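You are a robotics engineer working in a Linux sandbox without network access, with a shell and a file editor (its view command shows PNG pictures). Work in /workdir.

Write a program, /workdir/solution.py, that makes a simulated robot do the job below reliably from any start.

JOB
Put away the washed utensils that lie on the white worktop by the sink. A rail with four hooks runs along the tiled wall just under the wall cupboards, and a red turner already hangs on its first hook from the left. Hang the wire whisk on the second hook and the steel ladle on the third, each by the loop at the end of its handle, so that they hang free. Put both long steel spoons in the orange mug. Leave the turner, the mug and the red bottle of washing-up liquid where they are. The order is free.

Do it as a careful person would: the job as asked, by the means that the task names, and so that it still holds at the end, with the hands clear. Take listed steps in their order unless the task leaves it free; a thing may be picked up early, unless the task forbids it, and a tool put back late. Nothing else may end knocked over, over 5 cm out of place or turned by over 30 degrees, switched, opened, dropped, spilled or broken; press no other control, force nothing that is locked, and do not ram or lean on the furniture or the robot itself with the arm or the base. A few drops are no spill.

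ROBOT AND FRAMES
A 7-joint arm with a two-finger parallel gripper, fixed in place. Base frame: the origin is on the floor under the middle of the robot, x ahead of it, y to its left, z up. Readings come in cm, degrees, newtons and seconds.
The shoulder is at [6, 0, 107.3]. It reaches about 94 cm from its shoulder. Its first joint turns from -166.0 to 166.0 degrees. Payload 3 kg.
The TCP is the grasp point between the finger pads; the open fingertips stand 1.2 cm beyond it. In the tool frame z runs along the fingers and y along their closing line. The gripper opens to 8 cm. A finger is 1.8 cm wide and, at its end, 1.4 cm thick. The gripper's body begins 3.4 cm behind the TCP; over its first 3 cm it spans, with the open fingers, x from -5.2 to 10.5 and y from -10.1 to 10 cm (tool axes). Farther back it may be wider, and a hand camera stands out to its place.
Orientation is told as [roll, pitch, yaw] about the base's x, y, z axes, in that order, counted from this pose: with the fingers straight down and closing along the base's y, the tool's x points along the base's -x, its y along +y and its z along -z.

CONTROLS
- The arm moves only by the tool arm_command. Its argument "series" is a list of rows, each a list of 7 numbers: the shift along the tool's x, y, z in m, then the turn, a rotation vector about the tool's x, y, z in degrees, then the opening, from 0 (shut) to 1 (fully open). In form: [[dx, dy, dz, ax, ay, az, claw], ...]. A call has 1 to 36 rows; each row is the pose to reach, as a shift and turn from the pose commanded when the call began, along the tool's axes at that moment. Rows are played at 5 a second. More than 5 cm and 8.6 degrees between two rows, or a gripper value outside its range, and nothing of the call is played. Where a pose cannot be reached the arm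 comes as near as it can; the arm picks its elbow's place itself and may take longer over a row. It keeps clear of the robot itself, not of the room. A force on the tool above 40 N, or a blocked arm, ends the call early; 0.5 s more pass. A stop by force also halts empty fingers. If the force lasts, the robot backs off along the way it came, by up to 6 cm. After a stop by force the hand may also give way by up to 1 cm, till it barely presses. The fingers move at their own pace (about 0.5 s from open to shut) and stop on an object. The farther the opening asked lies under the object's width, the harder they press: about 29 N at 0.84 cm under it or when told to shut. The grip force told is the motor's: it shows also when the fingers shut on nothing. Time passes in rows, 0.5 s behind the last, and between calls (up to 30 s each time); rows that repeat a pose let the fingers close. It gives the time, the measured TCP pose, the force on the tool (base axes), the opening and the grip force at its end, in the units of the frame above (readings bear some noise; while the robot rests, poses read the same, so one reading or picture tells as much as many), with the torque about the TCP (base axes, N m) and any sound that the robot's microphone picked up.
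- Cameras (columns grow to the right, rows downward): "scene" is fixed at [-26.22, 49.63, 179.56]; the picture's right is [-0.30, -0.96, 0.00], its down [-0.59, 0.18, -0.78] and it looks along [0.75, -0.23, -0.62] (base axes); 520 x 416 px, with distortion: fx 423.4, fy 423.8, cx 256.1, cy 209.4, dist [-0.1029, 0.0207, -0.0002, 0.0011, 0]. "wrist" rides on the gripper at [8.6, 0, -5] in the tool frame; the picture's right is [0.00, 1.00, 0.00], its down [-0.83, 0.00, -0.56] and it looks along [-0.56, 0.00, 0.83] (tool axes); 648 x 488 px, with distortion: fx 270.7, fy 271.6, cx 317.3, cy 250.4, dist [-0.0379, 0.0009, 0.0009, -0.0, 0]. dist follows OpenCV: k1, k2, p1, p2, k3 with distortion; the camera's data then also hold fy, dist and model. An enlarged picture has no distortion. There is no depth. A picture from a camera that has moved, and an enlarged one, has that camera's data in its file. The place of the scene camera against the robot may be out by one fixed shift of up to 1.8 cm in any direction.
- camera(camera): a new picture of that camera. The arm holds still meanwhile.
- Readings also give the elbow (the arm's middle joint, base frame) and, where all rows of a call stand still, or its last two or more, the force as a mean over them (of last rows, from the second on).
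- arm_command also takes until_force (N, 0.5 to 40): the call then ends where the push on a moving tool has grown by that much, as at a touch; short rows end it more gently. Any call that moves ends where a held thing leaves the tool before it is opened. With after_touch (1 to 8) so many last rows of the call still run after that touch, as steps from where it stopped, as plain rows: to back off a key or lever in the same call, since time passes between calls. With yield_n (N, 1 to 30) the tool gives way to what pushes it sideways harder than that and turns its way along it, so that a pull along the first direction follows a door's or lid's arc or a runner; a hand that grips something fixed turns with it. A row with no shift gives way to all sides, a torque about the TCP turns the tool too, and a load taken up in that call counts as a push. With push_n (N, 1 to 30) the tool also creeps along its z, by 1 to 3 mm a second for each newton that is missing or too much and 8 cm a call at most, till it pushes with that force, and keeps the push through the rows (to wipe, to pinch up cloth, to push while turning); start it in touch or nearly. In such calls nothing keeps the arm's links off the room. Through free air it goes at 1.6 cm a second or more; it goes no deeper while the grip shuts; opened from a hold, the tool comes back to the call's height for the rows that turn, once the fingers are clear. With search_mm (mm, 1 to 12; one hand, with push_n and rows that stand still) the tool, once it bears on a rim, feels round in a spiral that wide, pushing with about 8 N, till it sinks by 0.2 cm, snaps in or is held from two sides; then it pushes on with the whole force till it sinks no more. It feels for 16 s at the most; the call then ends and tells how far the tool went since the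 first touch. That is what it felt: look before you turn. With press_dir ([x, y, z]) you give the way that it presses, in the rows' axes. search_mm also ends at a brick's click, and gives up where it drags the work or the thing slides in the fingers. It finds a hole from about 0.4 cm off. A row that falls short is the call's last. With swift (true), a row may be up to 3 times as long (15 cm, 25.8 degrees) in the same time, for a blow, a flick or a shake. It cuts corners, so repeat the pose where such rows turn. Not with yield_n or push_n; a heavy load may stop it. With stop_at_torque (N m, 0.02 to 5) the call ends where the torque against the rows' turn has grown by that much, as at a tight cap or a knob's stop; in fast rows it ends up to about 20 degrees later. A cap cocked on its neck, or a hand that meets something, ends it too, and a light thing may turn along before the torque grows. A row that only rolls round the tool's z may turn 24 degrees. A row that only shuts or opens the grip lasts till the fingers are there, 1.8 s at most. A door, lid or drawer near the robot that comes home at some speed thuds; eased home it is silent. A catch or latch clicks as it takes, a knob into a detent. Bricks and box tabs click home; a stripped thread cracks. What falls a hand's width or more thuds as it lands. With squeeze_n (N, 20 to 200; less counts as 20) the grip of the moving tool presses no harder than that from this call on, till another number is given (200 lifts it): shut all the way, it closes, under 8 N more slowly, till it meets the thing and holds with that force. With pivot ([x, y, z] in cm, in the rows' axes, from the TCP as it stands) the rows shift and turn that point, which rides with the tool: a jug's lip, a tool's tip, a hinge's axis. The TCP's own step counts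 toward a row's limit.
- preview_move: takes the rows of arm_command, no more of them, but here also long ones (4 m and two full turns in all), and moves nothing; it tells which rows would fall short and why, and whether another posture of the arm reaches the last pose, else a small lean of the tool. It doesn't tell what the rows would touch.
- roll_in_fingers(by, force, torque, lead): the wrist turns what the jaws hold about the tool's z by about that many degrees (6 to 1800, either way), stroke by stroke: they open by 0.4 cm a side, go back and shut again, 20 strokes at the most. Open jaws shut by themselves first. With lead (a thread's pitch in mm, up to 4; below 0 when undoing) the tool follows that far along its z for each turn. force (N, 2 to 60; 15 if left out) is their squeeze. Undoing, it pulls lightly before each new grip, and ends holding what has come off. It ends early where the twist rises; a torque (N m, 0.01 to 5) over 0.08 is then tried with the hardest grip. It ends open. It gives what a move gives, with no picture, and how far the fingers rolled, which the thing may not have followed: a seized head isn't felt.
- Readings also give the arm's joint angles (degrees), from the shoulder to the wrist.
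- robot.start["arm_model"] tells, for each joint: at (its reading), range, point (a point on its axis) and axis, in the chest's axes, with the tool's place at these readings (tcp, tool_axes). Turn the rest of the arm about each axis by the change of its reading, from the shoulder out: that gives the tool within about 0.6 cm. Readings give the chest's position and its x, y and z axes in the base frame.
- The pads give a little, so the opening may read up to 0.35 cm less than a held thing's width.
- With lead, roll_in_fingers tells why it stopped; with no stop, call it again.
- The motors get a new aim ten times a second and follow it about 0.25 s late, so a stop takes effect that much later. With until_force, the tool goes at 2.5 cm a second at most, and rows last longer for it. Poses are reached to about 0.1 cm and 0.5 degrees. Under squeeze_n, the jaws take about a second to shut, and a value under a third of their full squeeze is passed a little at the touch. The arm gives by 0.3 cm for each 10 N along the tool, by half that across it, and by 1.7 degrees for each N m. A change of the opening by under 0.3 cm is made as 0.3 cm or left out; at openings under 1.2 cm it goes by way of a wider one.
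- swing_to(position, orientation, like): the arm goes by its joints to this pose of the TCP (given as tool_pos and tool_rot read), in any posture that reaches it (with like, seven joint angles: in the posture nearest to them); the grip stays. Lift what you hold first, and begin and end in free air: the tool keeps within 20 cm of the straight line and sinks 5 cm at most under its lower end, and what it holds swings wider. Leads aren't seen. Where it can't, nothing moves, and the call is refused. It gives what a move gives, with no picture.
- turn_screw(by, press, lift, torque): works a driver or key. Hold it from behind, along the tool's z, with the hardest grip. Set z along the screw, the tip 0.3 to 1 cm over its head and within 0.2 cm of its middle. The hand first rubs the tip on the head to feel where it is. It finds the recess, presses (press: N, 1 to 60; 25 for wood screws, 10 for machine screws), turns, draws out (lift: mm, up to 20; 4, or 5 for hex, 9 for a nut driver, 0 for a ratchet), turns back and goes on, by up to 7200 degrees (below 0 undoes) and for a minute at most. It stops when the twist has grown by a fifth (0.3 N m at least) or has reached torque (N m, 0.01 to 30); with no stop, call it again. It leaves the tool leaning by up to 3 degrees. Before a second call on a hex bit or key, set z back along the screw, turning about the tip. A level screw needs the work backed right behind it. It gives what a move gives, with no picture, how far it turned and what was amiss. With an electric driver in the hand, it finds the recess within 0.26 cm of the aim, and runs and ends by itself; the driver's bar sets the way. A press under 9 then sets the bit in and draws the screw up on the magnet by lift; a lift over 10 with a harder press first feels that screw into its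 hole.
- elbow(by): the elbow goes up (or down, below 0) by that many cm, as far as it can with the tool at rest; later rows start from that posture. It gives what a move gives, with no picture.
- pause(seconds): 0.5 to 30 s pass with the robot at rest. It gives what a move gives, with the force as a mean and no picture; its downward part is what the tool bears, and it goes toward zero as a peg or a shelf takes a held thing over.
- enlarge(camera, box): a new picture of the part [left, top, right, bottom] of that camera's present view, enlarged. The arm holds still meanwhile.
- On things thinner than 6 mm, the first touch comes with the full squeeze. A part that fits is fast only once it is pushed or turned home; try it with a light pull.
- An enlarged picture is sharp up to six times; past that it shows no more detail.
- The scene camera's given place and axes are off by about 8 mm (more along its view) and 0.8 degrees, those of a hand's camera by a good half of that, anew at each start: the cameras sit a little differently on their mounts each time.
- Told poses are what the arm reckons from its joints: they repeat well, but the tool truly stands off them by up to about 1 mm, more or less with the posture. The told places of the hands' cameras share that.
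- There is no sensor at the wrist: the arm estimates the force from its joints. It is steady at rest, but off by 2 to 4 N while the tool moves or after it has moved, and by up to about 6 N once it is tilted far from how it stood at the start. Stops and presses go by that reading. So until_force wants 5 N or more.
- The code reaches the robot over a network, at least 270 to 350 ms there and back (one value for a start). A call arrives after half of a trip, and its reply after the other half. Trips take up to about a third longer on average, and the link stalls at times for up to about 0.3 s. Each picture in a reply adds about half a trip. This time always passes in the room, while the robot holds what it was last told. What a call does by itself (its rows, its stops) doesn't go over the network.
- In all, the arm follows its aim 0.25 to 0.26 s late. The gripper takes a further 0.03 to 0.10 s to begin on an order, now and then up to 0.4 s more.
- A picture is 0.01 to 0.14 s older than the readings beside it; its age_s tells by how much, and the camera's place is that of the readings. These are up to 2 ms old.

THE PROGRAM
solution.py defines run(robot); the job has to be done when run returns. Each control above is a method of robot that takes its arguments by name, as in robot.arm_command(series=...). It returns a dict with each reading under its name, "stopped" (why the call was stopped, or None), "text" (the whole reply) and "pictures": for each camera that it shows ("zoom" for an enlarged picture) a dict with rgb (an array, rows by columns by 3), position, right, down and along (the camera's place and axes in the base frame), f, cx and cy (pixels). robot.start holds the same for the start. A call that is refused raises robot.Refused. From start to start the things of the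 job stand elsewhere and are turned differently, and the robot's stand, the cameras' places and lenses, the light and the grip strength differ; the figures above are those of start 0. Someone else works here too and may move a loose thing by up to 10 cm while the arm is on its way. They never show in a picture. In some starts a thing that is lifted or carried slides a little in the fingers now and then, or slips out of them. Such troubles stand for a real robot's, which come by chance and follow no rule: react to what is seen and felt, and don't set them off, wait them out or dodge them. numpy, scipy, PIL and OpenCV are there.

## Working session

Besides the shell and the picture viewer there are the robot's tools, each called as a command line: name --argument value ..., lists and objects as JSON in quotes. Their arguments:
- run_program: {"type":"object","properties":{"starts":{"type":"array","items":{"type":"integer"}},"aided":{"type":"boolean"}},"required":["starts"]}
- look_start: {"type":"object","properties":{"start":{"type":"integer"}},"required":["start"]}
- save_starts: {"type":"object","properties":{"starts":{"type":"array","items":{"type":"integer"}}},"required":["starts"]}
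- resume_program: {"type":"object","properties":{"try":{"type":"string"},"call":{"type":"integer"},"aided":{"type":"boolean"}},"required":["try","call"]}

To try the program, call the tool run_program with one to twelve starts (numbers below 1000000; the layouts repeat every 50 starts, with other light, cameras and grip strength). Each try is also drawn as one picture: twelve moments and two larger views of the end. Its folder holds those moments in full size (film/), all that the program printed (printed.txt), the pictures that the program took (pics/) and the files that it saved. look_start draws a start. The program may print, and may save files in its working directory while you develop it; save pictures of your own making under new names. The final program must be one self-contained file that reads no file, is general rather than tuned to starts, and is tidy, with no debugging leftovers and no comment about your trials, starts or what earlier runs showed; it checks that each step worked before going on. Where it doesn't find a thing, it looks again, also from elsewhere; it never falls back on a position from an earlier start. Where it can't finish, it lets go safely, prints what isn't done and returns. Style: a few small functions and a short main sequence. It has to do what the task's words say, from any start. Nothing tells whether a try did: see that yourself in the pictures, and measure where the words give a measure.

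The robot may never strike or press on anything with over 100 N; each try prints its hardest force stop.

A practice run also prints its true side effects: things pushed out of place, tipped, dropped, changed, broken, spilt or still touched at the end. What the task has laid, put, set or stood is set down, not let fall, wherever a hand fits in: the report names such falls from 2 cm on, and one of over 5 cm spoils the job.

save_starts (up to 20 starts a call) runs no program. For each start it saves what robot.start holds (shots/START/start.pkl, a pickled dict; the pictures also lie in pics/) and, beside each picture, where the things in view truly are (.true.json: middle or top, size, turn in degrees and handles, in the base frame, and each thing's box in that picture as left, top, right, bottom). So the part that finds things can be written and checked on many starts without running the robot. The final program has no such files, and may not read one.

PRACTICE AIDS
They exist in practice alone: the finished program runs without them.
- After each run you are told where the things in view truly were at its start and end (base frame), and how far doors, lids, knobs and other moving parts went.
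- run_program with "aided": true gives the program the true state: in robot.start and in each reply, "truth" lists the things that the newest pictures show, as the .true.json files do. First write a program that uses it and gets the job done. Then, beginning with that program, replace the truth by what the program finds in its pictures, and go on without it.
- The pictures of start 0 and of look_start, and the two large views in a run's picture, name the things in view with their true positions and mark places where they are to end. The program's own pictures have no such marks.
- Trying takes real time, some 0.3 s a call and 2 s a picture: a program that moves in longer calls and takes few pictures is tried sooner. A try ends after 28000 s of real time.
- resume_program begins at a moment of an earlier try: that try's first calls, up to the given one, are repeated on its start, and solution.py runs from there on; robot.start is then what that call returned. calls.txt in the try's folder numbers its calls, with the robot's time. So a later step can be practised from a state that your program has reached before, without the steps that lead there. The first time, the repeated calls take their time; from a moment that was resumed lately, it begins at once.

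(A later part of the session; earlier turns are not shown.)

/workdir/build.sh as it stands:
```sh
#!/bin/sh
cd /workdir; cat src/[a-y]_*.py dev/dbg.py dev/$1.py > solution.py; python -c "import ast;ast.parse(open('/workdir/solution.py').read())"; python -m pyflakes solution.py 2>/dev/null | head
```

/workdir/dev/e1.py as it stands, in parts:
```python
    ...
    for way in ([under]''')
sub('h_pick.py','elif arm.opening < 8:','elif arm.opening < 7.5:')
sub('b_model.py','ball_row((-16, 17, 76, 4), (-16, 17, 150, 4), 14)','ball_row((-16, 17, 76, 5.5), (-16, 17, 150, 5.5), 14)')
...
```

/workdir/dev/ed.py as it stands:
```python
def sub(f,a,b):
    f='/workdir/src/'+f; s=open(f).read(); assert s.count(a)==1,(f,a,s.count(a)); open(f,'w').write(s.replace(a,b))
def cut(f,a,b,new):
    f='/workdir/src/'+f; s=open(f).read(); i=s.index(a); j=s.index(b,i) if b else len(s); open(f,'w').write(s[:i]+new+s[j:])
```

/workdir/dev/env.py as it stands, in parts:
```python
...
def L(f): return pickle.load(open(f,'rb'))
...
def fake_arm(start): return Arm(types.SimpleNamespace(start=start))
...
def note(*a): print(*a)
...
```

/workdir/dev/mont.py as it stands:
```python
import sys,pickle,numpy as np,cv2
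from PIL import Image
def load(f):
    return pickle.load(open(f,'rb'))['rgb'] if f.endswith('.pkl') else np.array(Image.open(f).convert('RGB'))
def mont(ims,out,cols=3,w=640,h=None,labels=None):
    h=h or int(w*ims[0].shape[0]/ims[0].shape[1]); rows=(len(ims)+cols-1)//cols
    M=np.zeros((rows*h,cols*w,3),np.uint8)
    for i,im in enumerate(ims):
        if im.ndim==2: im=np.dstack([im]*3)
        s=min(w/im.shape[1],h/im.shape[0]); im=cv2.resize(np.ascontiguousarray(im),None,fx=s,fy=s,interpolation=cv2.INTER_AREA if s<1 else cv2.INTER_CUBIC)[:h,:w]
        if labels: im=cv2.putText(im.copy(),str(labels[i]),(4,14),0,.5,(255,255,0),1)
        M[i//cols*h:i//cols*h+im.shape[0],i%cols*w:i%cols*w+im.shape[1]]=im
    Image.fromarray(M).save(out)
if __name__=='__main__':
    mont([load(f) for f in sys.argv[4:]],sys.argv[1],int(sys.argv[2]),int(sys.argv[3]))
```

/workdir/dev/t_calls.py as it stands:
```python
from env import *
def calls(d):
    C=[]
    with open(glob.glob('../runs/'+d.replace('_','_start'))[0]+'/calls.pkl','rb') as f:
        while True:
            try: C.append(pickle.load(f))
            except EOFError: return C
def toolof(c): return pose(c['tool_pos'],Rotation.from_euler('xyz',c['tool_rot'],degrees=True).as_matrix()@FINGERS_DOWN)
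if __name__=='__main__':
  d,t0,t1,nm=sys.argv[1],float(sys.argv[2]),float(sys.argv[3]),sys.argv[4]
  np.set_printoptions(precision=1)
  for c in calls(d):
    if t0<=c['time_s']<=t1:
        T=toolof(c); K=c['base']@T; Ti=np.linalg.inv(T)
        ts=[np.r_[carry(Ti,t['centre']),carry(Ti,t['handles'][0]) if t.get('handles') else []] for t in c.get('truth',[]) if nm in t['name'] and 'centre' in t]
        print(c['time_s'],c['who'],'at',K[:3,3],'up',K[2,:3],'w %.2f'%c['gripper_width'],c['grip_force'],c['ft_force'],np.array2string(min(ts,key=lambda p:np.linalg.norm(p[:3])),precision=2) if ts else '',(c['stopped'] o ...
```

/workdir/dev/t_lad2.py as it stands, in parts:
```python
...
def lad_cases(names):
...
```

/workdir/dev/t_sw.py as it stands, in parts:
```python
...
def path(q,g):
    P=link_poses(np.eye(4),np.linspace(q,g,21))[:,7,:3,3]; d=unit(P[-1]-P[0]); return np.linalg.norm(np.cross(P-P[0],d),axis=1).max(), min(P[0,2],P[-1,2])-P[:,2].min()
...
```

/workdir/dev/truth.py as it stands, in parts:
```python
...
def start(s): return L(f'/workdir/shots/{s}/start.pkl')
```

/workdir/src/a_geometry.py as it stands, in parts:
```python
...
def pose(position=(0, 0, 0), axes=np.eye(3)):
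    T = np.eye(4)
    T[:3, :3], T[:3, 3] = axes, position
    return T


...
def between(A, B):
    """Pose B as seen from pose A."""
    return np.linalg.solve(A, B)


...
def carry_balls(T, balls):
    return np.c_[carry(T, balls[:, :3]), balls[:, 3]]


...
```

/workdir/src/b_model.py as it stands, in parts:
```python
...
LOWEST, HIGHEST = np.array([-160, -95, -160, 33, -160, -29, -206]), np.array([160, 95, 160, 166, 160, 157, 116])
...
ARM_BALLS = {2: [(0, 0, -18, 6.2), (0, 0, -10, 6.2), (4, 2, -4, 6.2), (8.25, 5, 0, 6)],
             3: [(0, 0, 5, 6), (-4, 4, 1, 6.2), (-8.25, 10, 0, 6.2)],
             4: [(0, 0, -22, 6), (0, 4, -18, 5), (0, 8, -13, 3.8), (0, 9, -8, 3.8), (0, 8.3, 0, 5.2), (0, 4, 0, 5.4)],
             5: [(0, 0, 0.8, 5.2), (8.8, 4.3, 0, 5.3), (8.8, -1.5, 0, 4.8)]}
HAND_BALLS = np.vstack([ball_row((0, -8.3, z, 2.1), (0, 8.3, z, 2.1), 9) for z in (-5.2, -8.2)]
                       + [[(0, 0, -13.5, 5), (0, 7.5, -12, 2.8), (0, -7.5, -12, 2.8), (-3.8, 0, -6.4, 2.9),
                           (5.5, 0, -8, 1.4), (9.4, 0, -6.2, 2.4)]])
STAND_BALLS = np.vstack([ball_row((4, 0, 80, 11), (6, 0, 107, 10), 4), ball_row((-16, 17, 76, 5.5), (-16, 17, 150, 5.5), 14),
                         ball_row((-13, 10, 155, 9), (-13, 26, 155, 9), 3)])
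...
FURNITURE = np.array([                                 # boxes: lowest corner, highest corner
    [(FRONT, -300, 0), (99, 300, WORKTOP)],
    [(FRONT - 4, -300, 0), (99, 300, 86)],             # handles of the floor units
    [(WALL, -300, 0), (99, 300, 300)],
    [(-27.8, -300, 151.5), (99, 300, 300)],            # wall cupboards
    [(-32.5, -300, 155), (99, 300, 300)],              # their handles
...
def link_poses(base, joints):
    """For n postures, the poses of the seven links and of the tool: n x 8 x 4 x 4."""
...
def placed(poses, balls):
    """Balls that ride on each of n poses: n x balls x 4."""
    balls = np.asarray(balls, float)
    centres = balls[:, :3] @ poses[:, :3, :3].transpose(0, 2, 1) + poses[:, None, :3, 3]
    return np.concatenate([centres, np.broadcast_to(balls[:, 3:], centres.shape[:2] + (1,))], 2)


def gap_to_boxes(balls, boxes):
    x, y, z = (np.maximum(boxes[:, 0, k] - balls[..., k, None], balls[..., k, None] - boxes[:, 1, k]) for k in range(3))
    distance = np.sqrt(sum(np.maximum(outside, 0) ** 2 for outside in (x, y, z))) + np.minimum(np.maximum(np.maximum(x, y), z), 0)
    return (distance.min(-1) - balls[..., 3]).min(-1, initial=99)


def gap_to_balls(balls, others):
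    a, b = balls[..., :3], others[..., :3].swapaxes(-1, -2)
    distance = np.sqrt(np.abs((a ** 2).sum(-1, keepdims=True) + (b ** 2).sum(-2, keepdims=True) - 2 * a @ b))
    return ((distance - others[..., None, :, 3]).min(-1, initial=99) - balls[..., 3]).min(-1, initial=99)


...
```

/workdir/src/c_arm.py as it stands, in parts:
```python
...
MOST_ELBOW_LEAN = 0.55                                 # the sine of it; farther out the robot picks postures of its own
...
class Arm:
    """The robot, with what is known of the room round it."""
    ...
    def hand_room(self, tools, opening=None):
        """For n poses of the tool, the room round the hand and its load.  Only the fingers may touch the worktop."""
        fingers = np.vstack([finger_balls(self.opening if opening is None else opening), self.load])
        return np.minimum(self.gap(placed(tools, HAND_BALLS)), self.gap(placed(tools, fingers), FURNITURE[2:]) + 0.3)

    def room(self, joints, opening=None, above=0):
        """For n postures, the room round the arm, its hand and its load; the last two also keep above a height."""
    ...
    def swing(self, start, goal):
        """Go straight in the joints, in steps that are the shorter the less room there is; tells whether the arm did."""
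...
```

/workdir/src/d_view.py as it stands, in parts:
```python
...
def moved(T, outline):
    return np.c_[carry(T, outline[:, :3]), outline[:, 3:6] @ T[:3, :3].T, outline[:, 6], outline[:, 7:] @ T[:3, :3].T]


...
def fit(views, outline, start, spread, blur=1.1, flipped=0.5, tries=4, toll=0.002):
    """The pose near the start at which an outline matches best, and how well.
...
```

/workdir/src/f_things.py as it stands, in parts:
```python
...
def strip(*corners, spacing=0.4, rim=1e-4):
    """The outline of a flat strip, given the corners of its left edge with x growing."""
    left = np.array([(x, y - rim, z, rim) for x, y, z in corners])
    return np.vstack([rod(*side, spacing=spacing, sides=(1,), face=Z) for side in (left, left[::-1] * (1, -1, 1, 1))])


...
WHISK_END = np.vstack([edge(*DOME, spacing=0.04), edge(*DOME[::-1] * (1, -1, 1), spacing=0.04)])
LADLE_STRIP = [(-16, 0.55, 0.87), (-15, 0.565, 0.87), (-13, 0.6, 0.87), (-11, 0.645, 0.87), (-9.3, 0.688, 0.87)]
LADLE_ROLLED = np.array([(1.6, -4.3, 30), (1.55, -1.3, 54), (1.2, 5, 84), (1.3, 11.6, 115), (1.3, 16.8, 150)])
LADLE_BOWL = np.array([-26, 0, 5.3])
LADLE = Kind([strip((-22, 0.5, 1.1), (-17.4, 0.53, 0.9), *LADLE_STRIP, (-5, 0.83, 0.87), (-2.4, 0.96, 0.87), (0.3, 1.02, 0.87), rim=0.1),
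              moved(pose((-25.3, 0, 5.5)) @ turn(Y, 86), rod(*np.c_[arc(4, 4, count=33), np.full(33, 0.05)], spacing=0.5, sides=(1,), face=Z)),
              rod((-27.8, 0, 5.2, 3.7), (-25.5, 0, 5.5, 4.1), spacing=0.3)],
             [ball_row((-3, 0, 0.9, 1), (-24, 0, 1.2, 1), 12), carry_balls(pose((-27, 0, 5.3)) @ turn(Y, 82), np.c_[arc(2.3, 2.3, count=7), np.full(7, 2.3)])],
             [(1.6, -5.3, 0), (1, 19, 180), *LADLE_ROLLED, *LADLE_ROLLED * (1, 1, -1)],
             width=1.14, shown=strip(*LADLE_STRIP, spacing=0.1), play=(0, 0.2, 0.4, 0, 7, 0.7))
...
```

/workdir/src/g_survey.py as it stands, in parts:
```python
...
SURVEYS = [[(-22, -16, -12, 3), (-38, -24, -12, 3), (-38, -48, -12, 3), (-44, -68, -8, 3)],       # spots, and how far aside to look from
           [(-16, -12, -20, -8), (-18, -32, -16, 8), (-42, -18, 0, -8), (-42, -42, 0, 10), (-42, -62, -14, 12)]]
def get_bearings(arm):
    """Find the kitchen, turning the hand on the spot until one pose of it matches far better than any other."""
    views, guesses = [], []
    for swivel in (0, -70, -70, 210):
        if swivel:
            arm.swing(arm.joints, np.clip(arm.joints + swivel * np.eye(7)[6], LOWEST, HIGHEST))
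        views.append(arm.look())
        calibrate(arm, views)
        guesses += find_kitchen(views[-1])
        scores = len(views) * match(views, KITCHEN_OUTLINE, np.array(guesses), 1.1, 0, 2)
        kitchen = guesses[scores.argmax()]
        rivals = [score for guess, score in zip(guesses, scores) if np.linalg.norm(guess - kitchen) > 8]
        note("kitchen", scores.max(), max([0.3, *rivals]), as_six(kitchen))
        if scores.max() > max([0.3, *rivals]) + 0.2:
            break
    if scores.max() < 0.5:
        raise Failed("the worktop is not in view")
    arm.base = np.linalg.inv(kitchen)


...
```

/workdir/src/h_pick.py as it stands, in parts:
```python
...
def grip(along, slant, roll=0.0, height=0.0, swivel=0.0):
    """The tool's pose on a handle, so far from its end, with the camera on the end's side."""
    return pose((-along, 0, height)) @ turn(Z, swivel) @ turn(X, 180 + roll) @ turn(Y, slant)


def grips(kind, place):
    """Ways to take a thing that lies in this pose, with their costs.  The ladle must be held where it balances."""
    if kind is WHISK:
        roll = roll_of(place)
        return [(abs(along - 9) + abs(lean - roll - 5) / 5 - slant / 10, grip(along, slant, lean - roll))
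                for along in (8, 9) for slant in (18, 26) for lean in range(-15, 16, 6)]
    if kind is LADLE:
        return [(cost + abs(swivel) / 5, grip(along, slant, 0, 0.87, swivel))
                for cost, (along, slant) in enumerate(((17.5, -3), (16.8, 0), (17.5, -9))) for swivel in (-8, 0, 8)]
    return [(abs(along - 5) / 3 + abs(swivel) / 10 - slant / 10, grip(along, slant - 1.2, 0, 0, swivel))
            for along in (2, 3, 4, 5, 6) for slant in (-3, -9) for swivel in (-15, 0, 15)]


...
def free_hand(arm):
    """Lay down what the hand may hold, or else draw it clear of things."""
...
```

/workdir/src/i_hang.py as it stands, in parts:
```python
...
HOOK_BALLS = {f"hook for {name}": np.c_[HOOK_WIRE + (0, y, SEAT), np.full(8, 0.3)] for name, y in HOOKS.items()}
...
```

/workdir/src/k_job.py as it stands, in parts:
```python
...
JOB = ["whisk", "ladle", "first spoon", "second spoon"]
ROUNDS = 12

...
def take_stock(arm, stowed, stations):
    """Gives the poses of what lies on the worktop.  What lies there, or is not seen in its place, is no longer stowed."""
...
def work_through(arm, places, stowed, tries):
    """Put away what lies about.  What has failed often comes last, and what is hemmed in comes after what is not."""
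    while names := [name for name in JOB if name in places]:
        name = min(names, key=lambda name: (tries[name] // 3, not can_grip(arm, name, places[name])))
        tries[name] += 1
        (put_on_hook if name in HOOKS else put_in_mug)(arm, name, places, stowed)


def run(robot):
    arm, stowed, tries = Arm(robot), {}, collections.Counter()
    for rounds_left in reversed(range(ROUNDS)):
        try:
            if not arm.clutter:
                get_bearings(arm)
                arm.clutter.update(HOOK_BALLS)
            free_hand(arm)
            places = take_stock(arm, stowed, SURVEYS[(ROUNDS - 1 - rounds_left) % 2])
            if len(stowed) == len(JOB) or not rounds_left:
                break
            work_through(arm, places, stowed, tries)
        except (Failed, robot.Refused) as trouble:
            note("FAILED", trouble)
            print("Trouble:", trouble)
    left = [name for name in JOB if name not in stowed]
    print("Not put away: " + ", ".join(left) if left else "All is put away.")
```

```bash
cd /workdir/dev; cat > t_lad4.py <<'E'
from t_lad2 import *
A=list(lad_cases(['043_84'])); B=list(lad_cases('040_63 040_71 040_74 040_78 040_80 040_82 040_86 040_88'.split()))
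rng=np.random.default_rng(1)
def run(label,corners,CS):
    shown=strip(*corners,spacing=.1); E=[]
    for nm,v,f,held,T,n in CS:
        v.arm.base,v.arm.mount=f['base'],f['mount']
        pinch=T@pose(np.linalg.inv(T)[:3,3])
        for _ in range(2):
            g,sc=fit([v],moved(between(pinch,T),shown),pinch,LADLE.play,1.2,flipped=1,toll=.01); g=g@between(pinch,T)
            E.append(between(T,g)[2,3])
    E=np.array(E); print(label,'mean %.2f sd %.2f max %.2f'%(E.mean(),E.std(),np.abs(E).max()),E.round(1)[::2],flush=True)
S=LADLE_STRIP
for lab,c in (('old',S),('ext',[(-17.4,.53,.9)]+S),('ext short',[(-17.4,.53,.9)]+S[:-1]),('ext17',[(-17,.535,.89)]+S[:-1]+[(-10.2,.665,.87)])):
    run(lab+' new grip',c,A); run(lab+' old grip',c,B)
E
./py t_lad4.py
```

```text
old new grip mean -0.33 sd 0.64 max 1.24 [ 0.7 -1.2 -0.1 -0.9  0.1 -1.2 -0.1]
old old grip mean 0.23 sd 0.40 max 0.99 [ 0.5  0.6  0.1  0.4  0.4  0.6  0.5  0.7 -0.  -0.   0.1  0.  -0.4 -0.3  0.5  0.   0.3  0.2  0.5 -0.3  0.3 -1.   0.6  0.5  0.7  0.6]
ext new grip mean -0.05 sd 0.41 max 0.82 [ 0.  -0.8  0.5 -0.2  0.4 -0.3  0.1]
ext old grip mean 0.21 sd 0.40 max 0.99 [ 0.6  0.6  0.4  0.4  0.1  0.6  0.7  0.7  0.   0.2 -0.2  0.5 -0.1 -0.1  0.5  0.   0.1  0.2 -0.5 -0.4  0.4 -0.9 -0.3  0.5  0.7  0.6]
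ext short new grip mean 0.27 sd 0.35 max 0.86 [ 0.6 -0.1  0.6  0.4  0.4 -0.3  0.2]
ext short old grip mean 0.24 sd 0.39 max 0.97 [ 0.4  0.2  0.7  0.4  0.1  0.4  1.   0.8  0.1  0.1  0.3  0.1 -0.  -0.1  0.5  0.1  0.8  0.3 -0.5 -0.5  0.3 -0.6  0.4  0.2  0.6  0.7]
ext17 new grip mean -0.06 sd 0.53 max 1.16 [ 0.  -0.2  0.7 -0.3  0.4 -1.2  0. ]
ext17 old grip mean 0.25 sd 0.31 max 0.74 [ 0.4  0.4  0.4  0.4  0.1  0.4  0.4  0.7 -0.   0.2 -0.2  0.  -0.2 -0.2  0.5  0.1 -0.1  0.6  0.7  0.1  0.3 -0.5  0.4  0.2  0.2  0.6]
```

```bash
cd /workdir/dev; ./py - <<'E'
from ed import *
sub('f_things.py',"LADLE_STRIP = [(-16,","LADLE_STRIP = [(-17.4, 0.53, 0.9), (-16,")
sub('f_things.py',"strip((-22, 0.5, 1.1), (-17.4, 0.53, 0.9), *LADLE_STRIP,","strip((-22, 0.5, 1.1), *LADLE_STRIP,")
sub('h_pick.py',"""        return [(cost + abs(swivel) / 5, grip(along, slant, 0, 0.87, swivel))
                for cost, (along, slant) in enumerate(((17.5, -3), (16.8, 0), (17.5, -9))) for swivel in (-8, 0, 8)]""",
"""        return [(cost + abs(swivel) / 5, grip(along, slant, 0, 0.12 + 0.043 * along, swivel)) for swivel in (-8, 0, 8)
                for cost, along, slant in ((0, 19.2, -3), (1, 19.2, -9), (1.5, 18.5, 0), (3, 17.5, -3), (4, 16.8, 0))]""")
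sub('k_job.py',"ROUNDS = 12","ROUNDS = 24")
cut('k_job.py',"def run(robot):",None,'''def run(robot):
    arm, stowed, tries, idle = Arm(robot), {}, collections.Counter(), 0
    for number in range(1, ROUNDS + 1):
        try:
            if not arm.clutter:
                get_bearings(arm)
                arm.clutter.update(HOOK_BALLS)
            free_hand(arm)
            places = take_stock(arm, stowed, SURVEYS[(number - 1) % 2])
            idle = 0 if any(name in places for name in JOB) else idle + 1
            if len(stowed) == len(JOB) or idle == 4 or number == ROUNDS:
                break
            work_through(arm, places, stowed, tries)
        except (Failed, robot.Refused) as trouble:
            note("FAILED", trouble)
            print("Trouble:", trouble)
    left = [name for name in JOB if name not in stowed]
    print("Not put away: " + ", ".join(left) if left else "All is put away.")
''')
E
(timeout 570 ./py dry.py 0 18 1 3 > /tmp/d0.txt 2>&1 &) ; timeout 570 ./py dry.py 20 38 1 3 > /tmp/d1.txt 2>&1; cat /tmp/d0.txt /tmp/d1.txt | sed 's/np.float64//g' | cut -c1-260
```

```text
0  28s 262 calls OK {} ['lead 7', 'lead 7', 'slide first spoon']
1  20s 237 calls OK {} ['lead 7', 'lead 7']
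2  26s 253 calls OK {} ['lead 7', 'lead 3', 'slide first spoon']
3  27s 240 calls OK {} ['lead 7', 'lead 3', 'slide second spoon']
4  23s 256 calls OK {} ['lead 7', 'lead 7']
5  24s 250 calls OK {} ['lead 7', 'lead 7', 'slide second spoon']
6  26s 270 calls OK {} ['lead 7', 'lead 3']
7  46s 358 calls OK {'free_hand': (-0.0), 'swing_to': (-0.0)} ["FAILED the arm can't get there", 'lay down whisk', 'lead 7', 'lead 3']
8  20s 264 calls OK {} ['lead 7', 'lead 7', 'slide second spoon']
9  14s 231 calls OK {} ['lead 7', 'lead 7', 'slide first spoon', 'slide second spoon']
10  21s 239 calls OK {} ['lead 7', 'lead 7']
11  29s 249 calls OK {'swing_to': (-0.5), 'pick': (-0.5)} ['lead 7', 'lead 3', 'slide first spoon']
12  15s 250 calls OK {} ['lead 7', 'lead 7']
13  24s 262 calls OK {'free_hand': (-2.5), 'swing_to': (-2.5)} ['lead 7', 'lead 7', 'slide first spoon']
14  29s 253 calls OK {} ['lead 7', 'lead 7']
15  24s 305 calls OK {} ['lead 7', 'lead 7', 'slide first spoon']
16  22s 246 calls OK {} ['lead 7', 'lead 7']
20  21s 254 calls OK {} ['lead 7', 'lead 3', 'slide first spoon', 'slide second spoon']
21  20s 243 calls OK {} ['lead 7', 'lead 7', 'slide second spoon']
22  22s 217 calls OK {'close_on': (-0.0), 'pick': (-0.0)} ['lead 7', 'lead 7']
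23  24s 238 calls OK {'free_hand': (-4.0), 'swing_to': (-4.0)} ['lead 7', 'lead 7', 'slide second spoon']
24  21s 262 calls OK {} ['lead 7', 'lead 7', 'slide second spoon']
25  20s 263 calls OK {} ['lead 7', 'lead 7']
26  28s 246 calls OK {} ['lead 7', 'lead 7']
27  28s 265 calls OK {} ['lead 6', 'lead 4', 'slide first spoon', 'slide second spoon']
28  29s 339 calls OK {} ["FAILED the arm can't get there", 'lay down whisk', 'lead 7', 'lead 3', 'slide first spoon']
29  33s 262 calls OK {} ['lead 7', 'lead 3']
30  19s 244 calls OK {} ['lead 7', 'lead 7', 'slide second spoon']
31  20s 236 calls OK {} ['lead 7', 'lead 4']
32  22s 247 calls OK {} ['lead 7', 'lead 3']
33  26s 244 calls OK {} ['lead 7', 'lead 3']
34  27s 241 calls OK {} ['lead 7', 'lead 7']
35  28s 277 calls OK {'free_hand': (-0.8), 'swing_to': (-0.8)} ['lead 7', 'lead 3', 'slide first spoon', 'slide second spoon']
36  15s 218 calls OK {} ['lead 7', 'lead 3', 'slide second spoon']
37  24s 226 calls OK {} ['lead 7', 'lead 7']
```

```bash
cd /workdir/dev; cat > t_st.py <<'E'
from env import *
SC=L('scenes.pkl')
for s in range(40):
    arm=fake_arm(L(f'/workdir/shots/{s}/start.pkl')); arm.base=SC[s][0]; arm.clutter.update(HOOK_BALLS)
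    q=arm.joints[None]; r=arm.room(q)[0]
    if r<1:
        links=link_poses(arm.base,q); limbs={k: placed(links[:, k], balls) for k, balls in ARM_BALLS.items()}
        print(s,round(r,1),q[0],'hand',arm.hand_room(links[:,7]),{k:(gap_to_boxes(b,FURNITURE).round(1),gap_to_balls(b,carry_balls(arm.base,STAND_BALLS[4:])).round(1)) for k,b in limbs.items()},60*(MOST_ELBOW_LEAN-abs(links[0,3,2,2])),links[0,7,:3,3])
E
./py t_st.py; cd ..; ./build.sh full
```

```text
10 -0.0 [ 70.2 -17.4   8.7  68.7   3.3 128.4  80.5] hand [2.97] {2: (array([32.3]), array([7.2])), 3: (array([36.4]), array([4.1])), 4: (array([23.9]), array([1.])), 5: (array([14.5]), array([12.4]))} 30.286010668557964 [-52.26 -27.58 149.54]
16 -2.5 [ 74.6 -15.7  13.7  66.8   4.7 128.4  90.7] hand [-1.53] {2: (array([35.5]), array([7.])), 3: (array([44.3]), array([2.8])), 4: (array([32.5]), array([-1.5])), 5: (array([23.6]), array([8.4]))} 29.15468952303281 [-61.41   1.29 149.47]
26 -4.0 [117.5 -13.4  -8.3  64.9  -2.4 128.3 107.9] hand [-3.98] {2: (array([38.2]), array([8.7])), 3: (array([44.1]), array([5.2])), 4: (array([24.8]), array([-1.7])), 5: (array([15.3]), array([4.6]))} 30.992745183698606 [-53.12   3.31 149.52]
29 0.4 [ 55.6 -19.1  12.9  69.9   5.4 128.6  71.2] hand [5.98] {2: (array([32.9]), array([6.4])), 3: (array([40.2]), array([3.1])), 4: (array([22.8]), array([1.4])), 5: (array([13.2]), array([14.4]))} 28.616913965523317 [-51.04   6.54 149.49]
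36 0.4 [ 59.7 -18.5  11.9  69.6   4.9 128.5  74.1] hand [5.1] {2: (array([32.4]), array([6.6])), 3: (array([39.3]), array([3.4])), 4: (array([22.5]), array([1.4])), 5: (array([13.]), array([13.8]))} 29.07422710820583 [-50.85 -21.21 149.43]
38 -0.8 [ 68.8 -17.3  11.2  68.4   4.3 128.3  82.1] hand [1.86] {2: (array([32.1]), array([7.])), 3: (array([39.]), array([3.5])), 4: (array([24.4]), array([0.2])), 5: (array([15.1]), array([11.4]))} 29.53437505586282 [-52.83  -7.57 149.56]
```

```bash
cd /workdir/runs; ls -d *_start{16,26,66,76,116,126,10,60,38,88} 2>/dev/null; for d in *_start{66,76,116,126,60,88}; do [ -f $d/log.txt ] && { echo $d; grep "kitchen\|STOP\|refused" $d/log.txt | head -6 | cut -c1-150; }; done; for d in 03[1-9]_* 04*; do echo -n "${d#*start} "; done
```

```text
007_start10
008_start10
014_start16
015_start16
016_start16
017_start16
018_start16
019_start16
020_start16
021_start10
021_start16
022_start10
022_start16
031_start76
032_start60
033_start66
040_start88
033_start66
[0/4] kitchen 0.76 0.48 [46.4  75.49  0.    0.    0.   45.21]
031_start76
[0/6] kitchen 0.76 [-0.19 86.26  0.    0.    0.   89.91]
032_start60
[0/4] kitchen 0.50 [26.38 89.27  0.    0.    0.   44.14]
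[8/19] kitchen 1.11 [26.51 88.81  0.    0.    0.   44.45]
[568/1135] STOP pick stopped in row 1: the held thing left the tool; the commanded pose is now the measured one [1.2, -0.4, -1.7] [ 46.8 -22.4  13.4 1
040_start88
[0/4] kitchen 0.66 0.43 [39.92 75.46  0.    0.    0.   44.97]
55 64 68 72 73 76 51 53 54 56 57 58 59 60 66 67 67 67 69 70 67 100 103 106 109 112 115 112 127 129 131 133 135 137 139 63 71 74 75 78 80 82 84 86 88 84 84 84 
```

```bash
cd /workdir/dev; cat > t_st.py <<'E'
from env import *
import os
for s in range(50):
    if not os.path.exists(f'/workdir/shots/{s}/start.pkl'): continue
    arm=fake_arm(L(f'/workdir/shots/{s}/start.pkl'))
    sw=np.arange(-140,71,35); q=np.clip(arm.joints+sw[:,None]*np.eye(7)[6],LOWEST,HIGHEST)
    h=placed(link_poses(np.eye(4),q)[:,7],HAND_BALLS)
    g=gap_to_balls(h,STAND_BALLS[4:]); g2=gap_to_balls(h,STAND_BALLS[4:18])
    if g.min()<3: print(s,arm.joints[[0,6]],g.round(1),g2.round(1),arm.tool[:3,3])
E
./py t_st.py; ls ../runs/031_start76/film | head -3
```

```text
10 [70.2 80.5] [5.9 3.8 6.  3.3 3.  6.5 6.4] [14.8 14.6 15.8 13.1 14.9 15.1 15.1] [  9.3   32.27 149.51]
16 [74.6 90.7] [-0.6 -1.7  1.3 -3.  -1.5  1.2  1.2] [ 9.9 10.9 10.4  8.8 11.9 10.7 10.7] [  2.76  33.44 149.51]
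26 [117.5 107.9] [-6.6 -5.6 -4.7 -8.5 -4.  -2.7 -2.7] [5.7 8.1 5.5 5.5 8.2 7.3 7.3] [ -3.31  33.43 149.5 ]
38 [68.8 82.1] [4.5 2.5 5.  1.9 1.9 5.2 5.2] [13.7 13.7 14.6 12.1 14.1 14.1 14.1] [  7.93  32.6  149.53]ls: cannot access '../runs/031_start76/film': No such file or directory
```

look_start --start 76

```text
time_s: 0.0
tool_pos: [10.36, 31.91, 149.48]
tool_rot: [0.0, 0.0, 0.0]
ft_force: [0.0, 0.0, 0.0]
wrist_torque: [0.0, 0.0, 0.0]
gripper_width: 8.01
grip_force: 0.1
joint angles: [65.8, -17.9, 10.2, 69.1, 4.0, 128.5, 77.9]
elbow: [3.9, -1.2, 139.88]
chest position: [0.03, -0.02, 107.28]
chest axes: [[1.0, -0.0002, 0.0], [0.0002, 1.0, 0.0], [0.0, 0.0, 1.0]]
pictures: runs/044_start76/pics/000_scene.png, runs/044_start76/pics/000_wrist.png
```

View /workdir/shots/26/pics/000_scene.png

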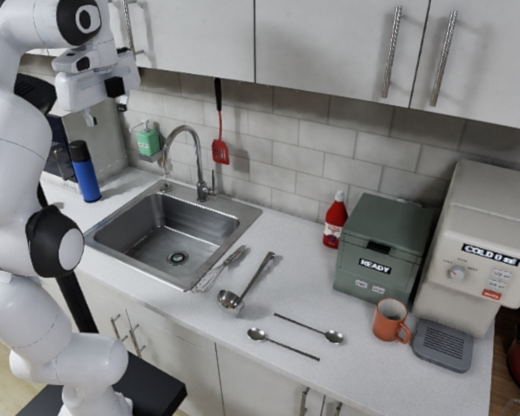

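```bash
cd /workdir; ls runs/040_start74 | head -30; python - <<'E'
import json
for s in (0,16,26):
    j=json.load(open(f'/workdir/shots/{s}/pics/000_scene.json')); print(s,{k:j[k] for k in ('position','along')})
E
```

```text
calls.pkl
calls.txt
film
film.png
fits.pkl
log.txt
pics
printed.txt
solution.py
start.pkl
view000.pkl
view001.pkl
view002.pkl
view003.pkl
view004.pkl
view005.pkl
view006.pkl
view007.pkl
view008.pkl
view009.pkl
view010.pkl
view011.pkl
view012.pkl
view013.pkl
view014.pkl
view015.pkl
view016.pkl
view017.pkl
view018.pkl
view019.pkl
0 {'position': [-26.22, 49.63, 179.56], 'along': [0.7497, -0.2323, -0.6197]}
16 {'position': [63.3, -53.53, 181.95], 'along': [-0.2794, 0.7242, -0.6305]}
26 {'position': [67.31, -22.73, 180.44], 'along': [-0.3959, 0.7225, -0.5669]}
```

```bash
cd /workdir/dev; ./py - <<'E'
from ed import *
sub('g_survey.py',"""            arm.swing(arm.joints, np.clip(arm.joints + swivel * np.eye(7)[6], LOWEST, HIGHEST))""",
"""            by_the_mast = gap_to_balls(carry_balls(arm.tool, HAND_BALLS), STAND_BALLS) < 1
            arm.swing(arm.joints, np.clip(arm.joints + (-15 * by_the_mast, 0, 0, 0, 0, 0, swivel), LOWEST, HIGHEST))""")
E
cd ..; ./build.sh full
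```

```text
(no output)
```

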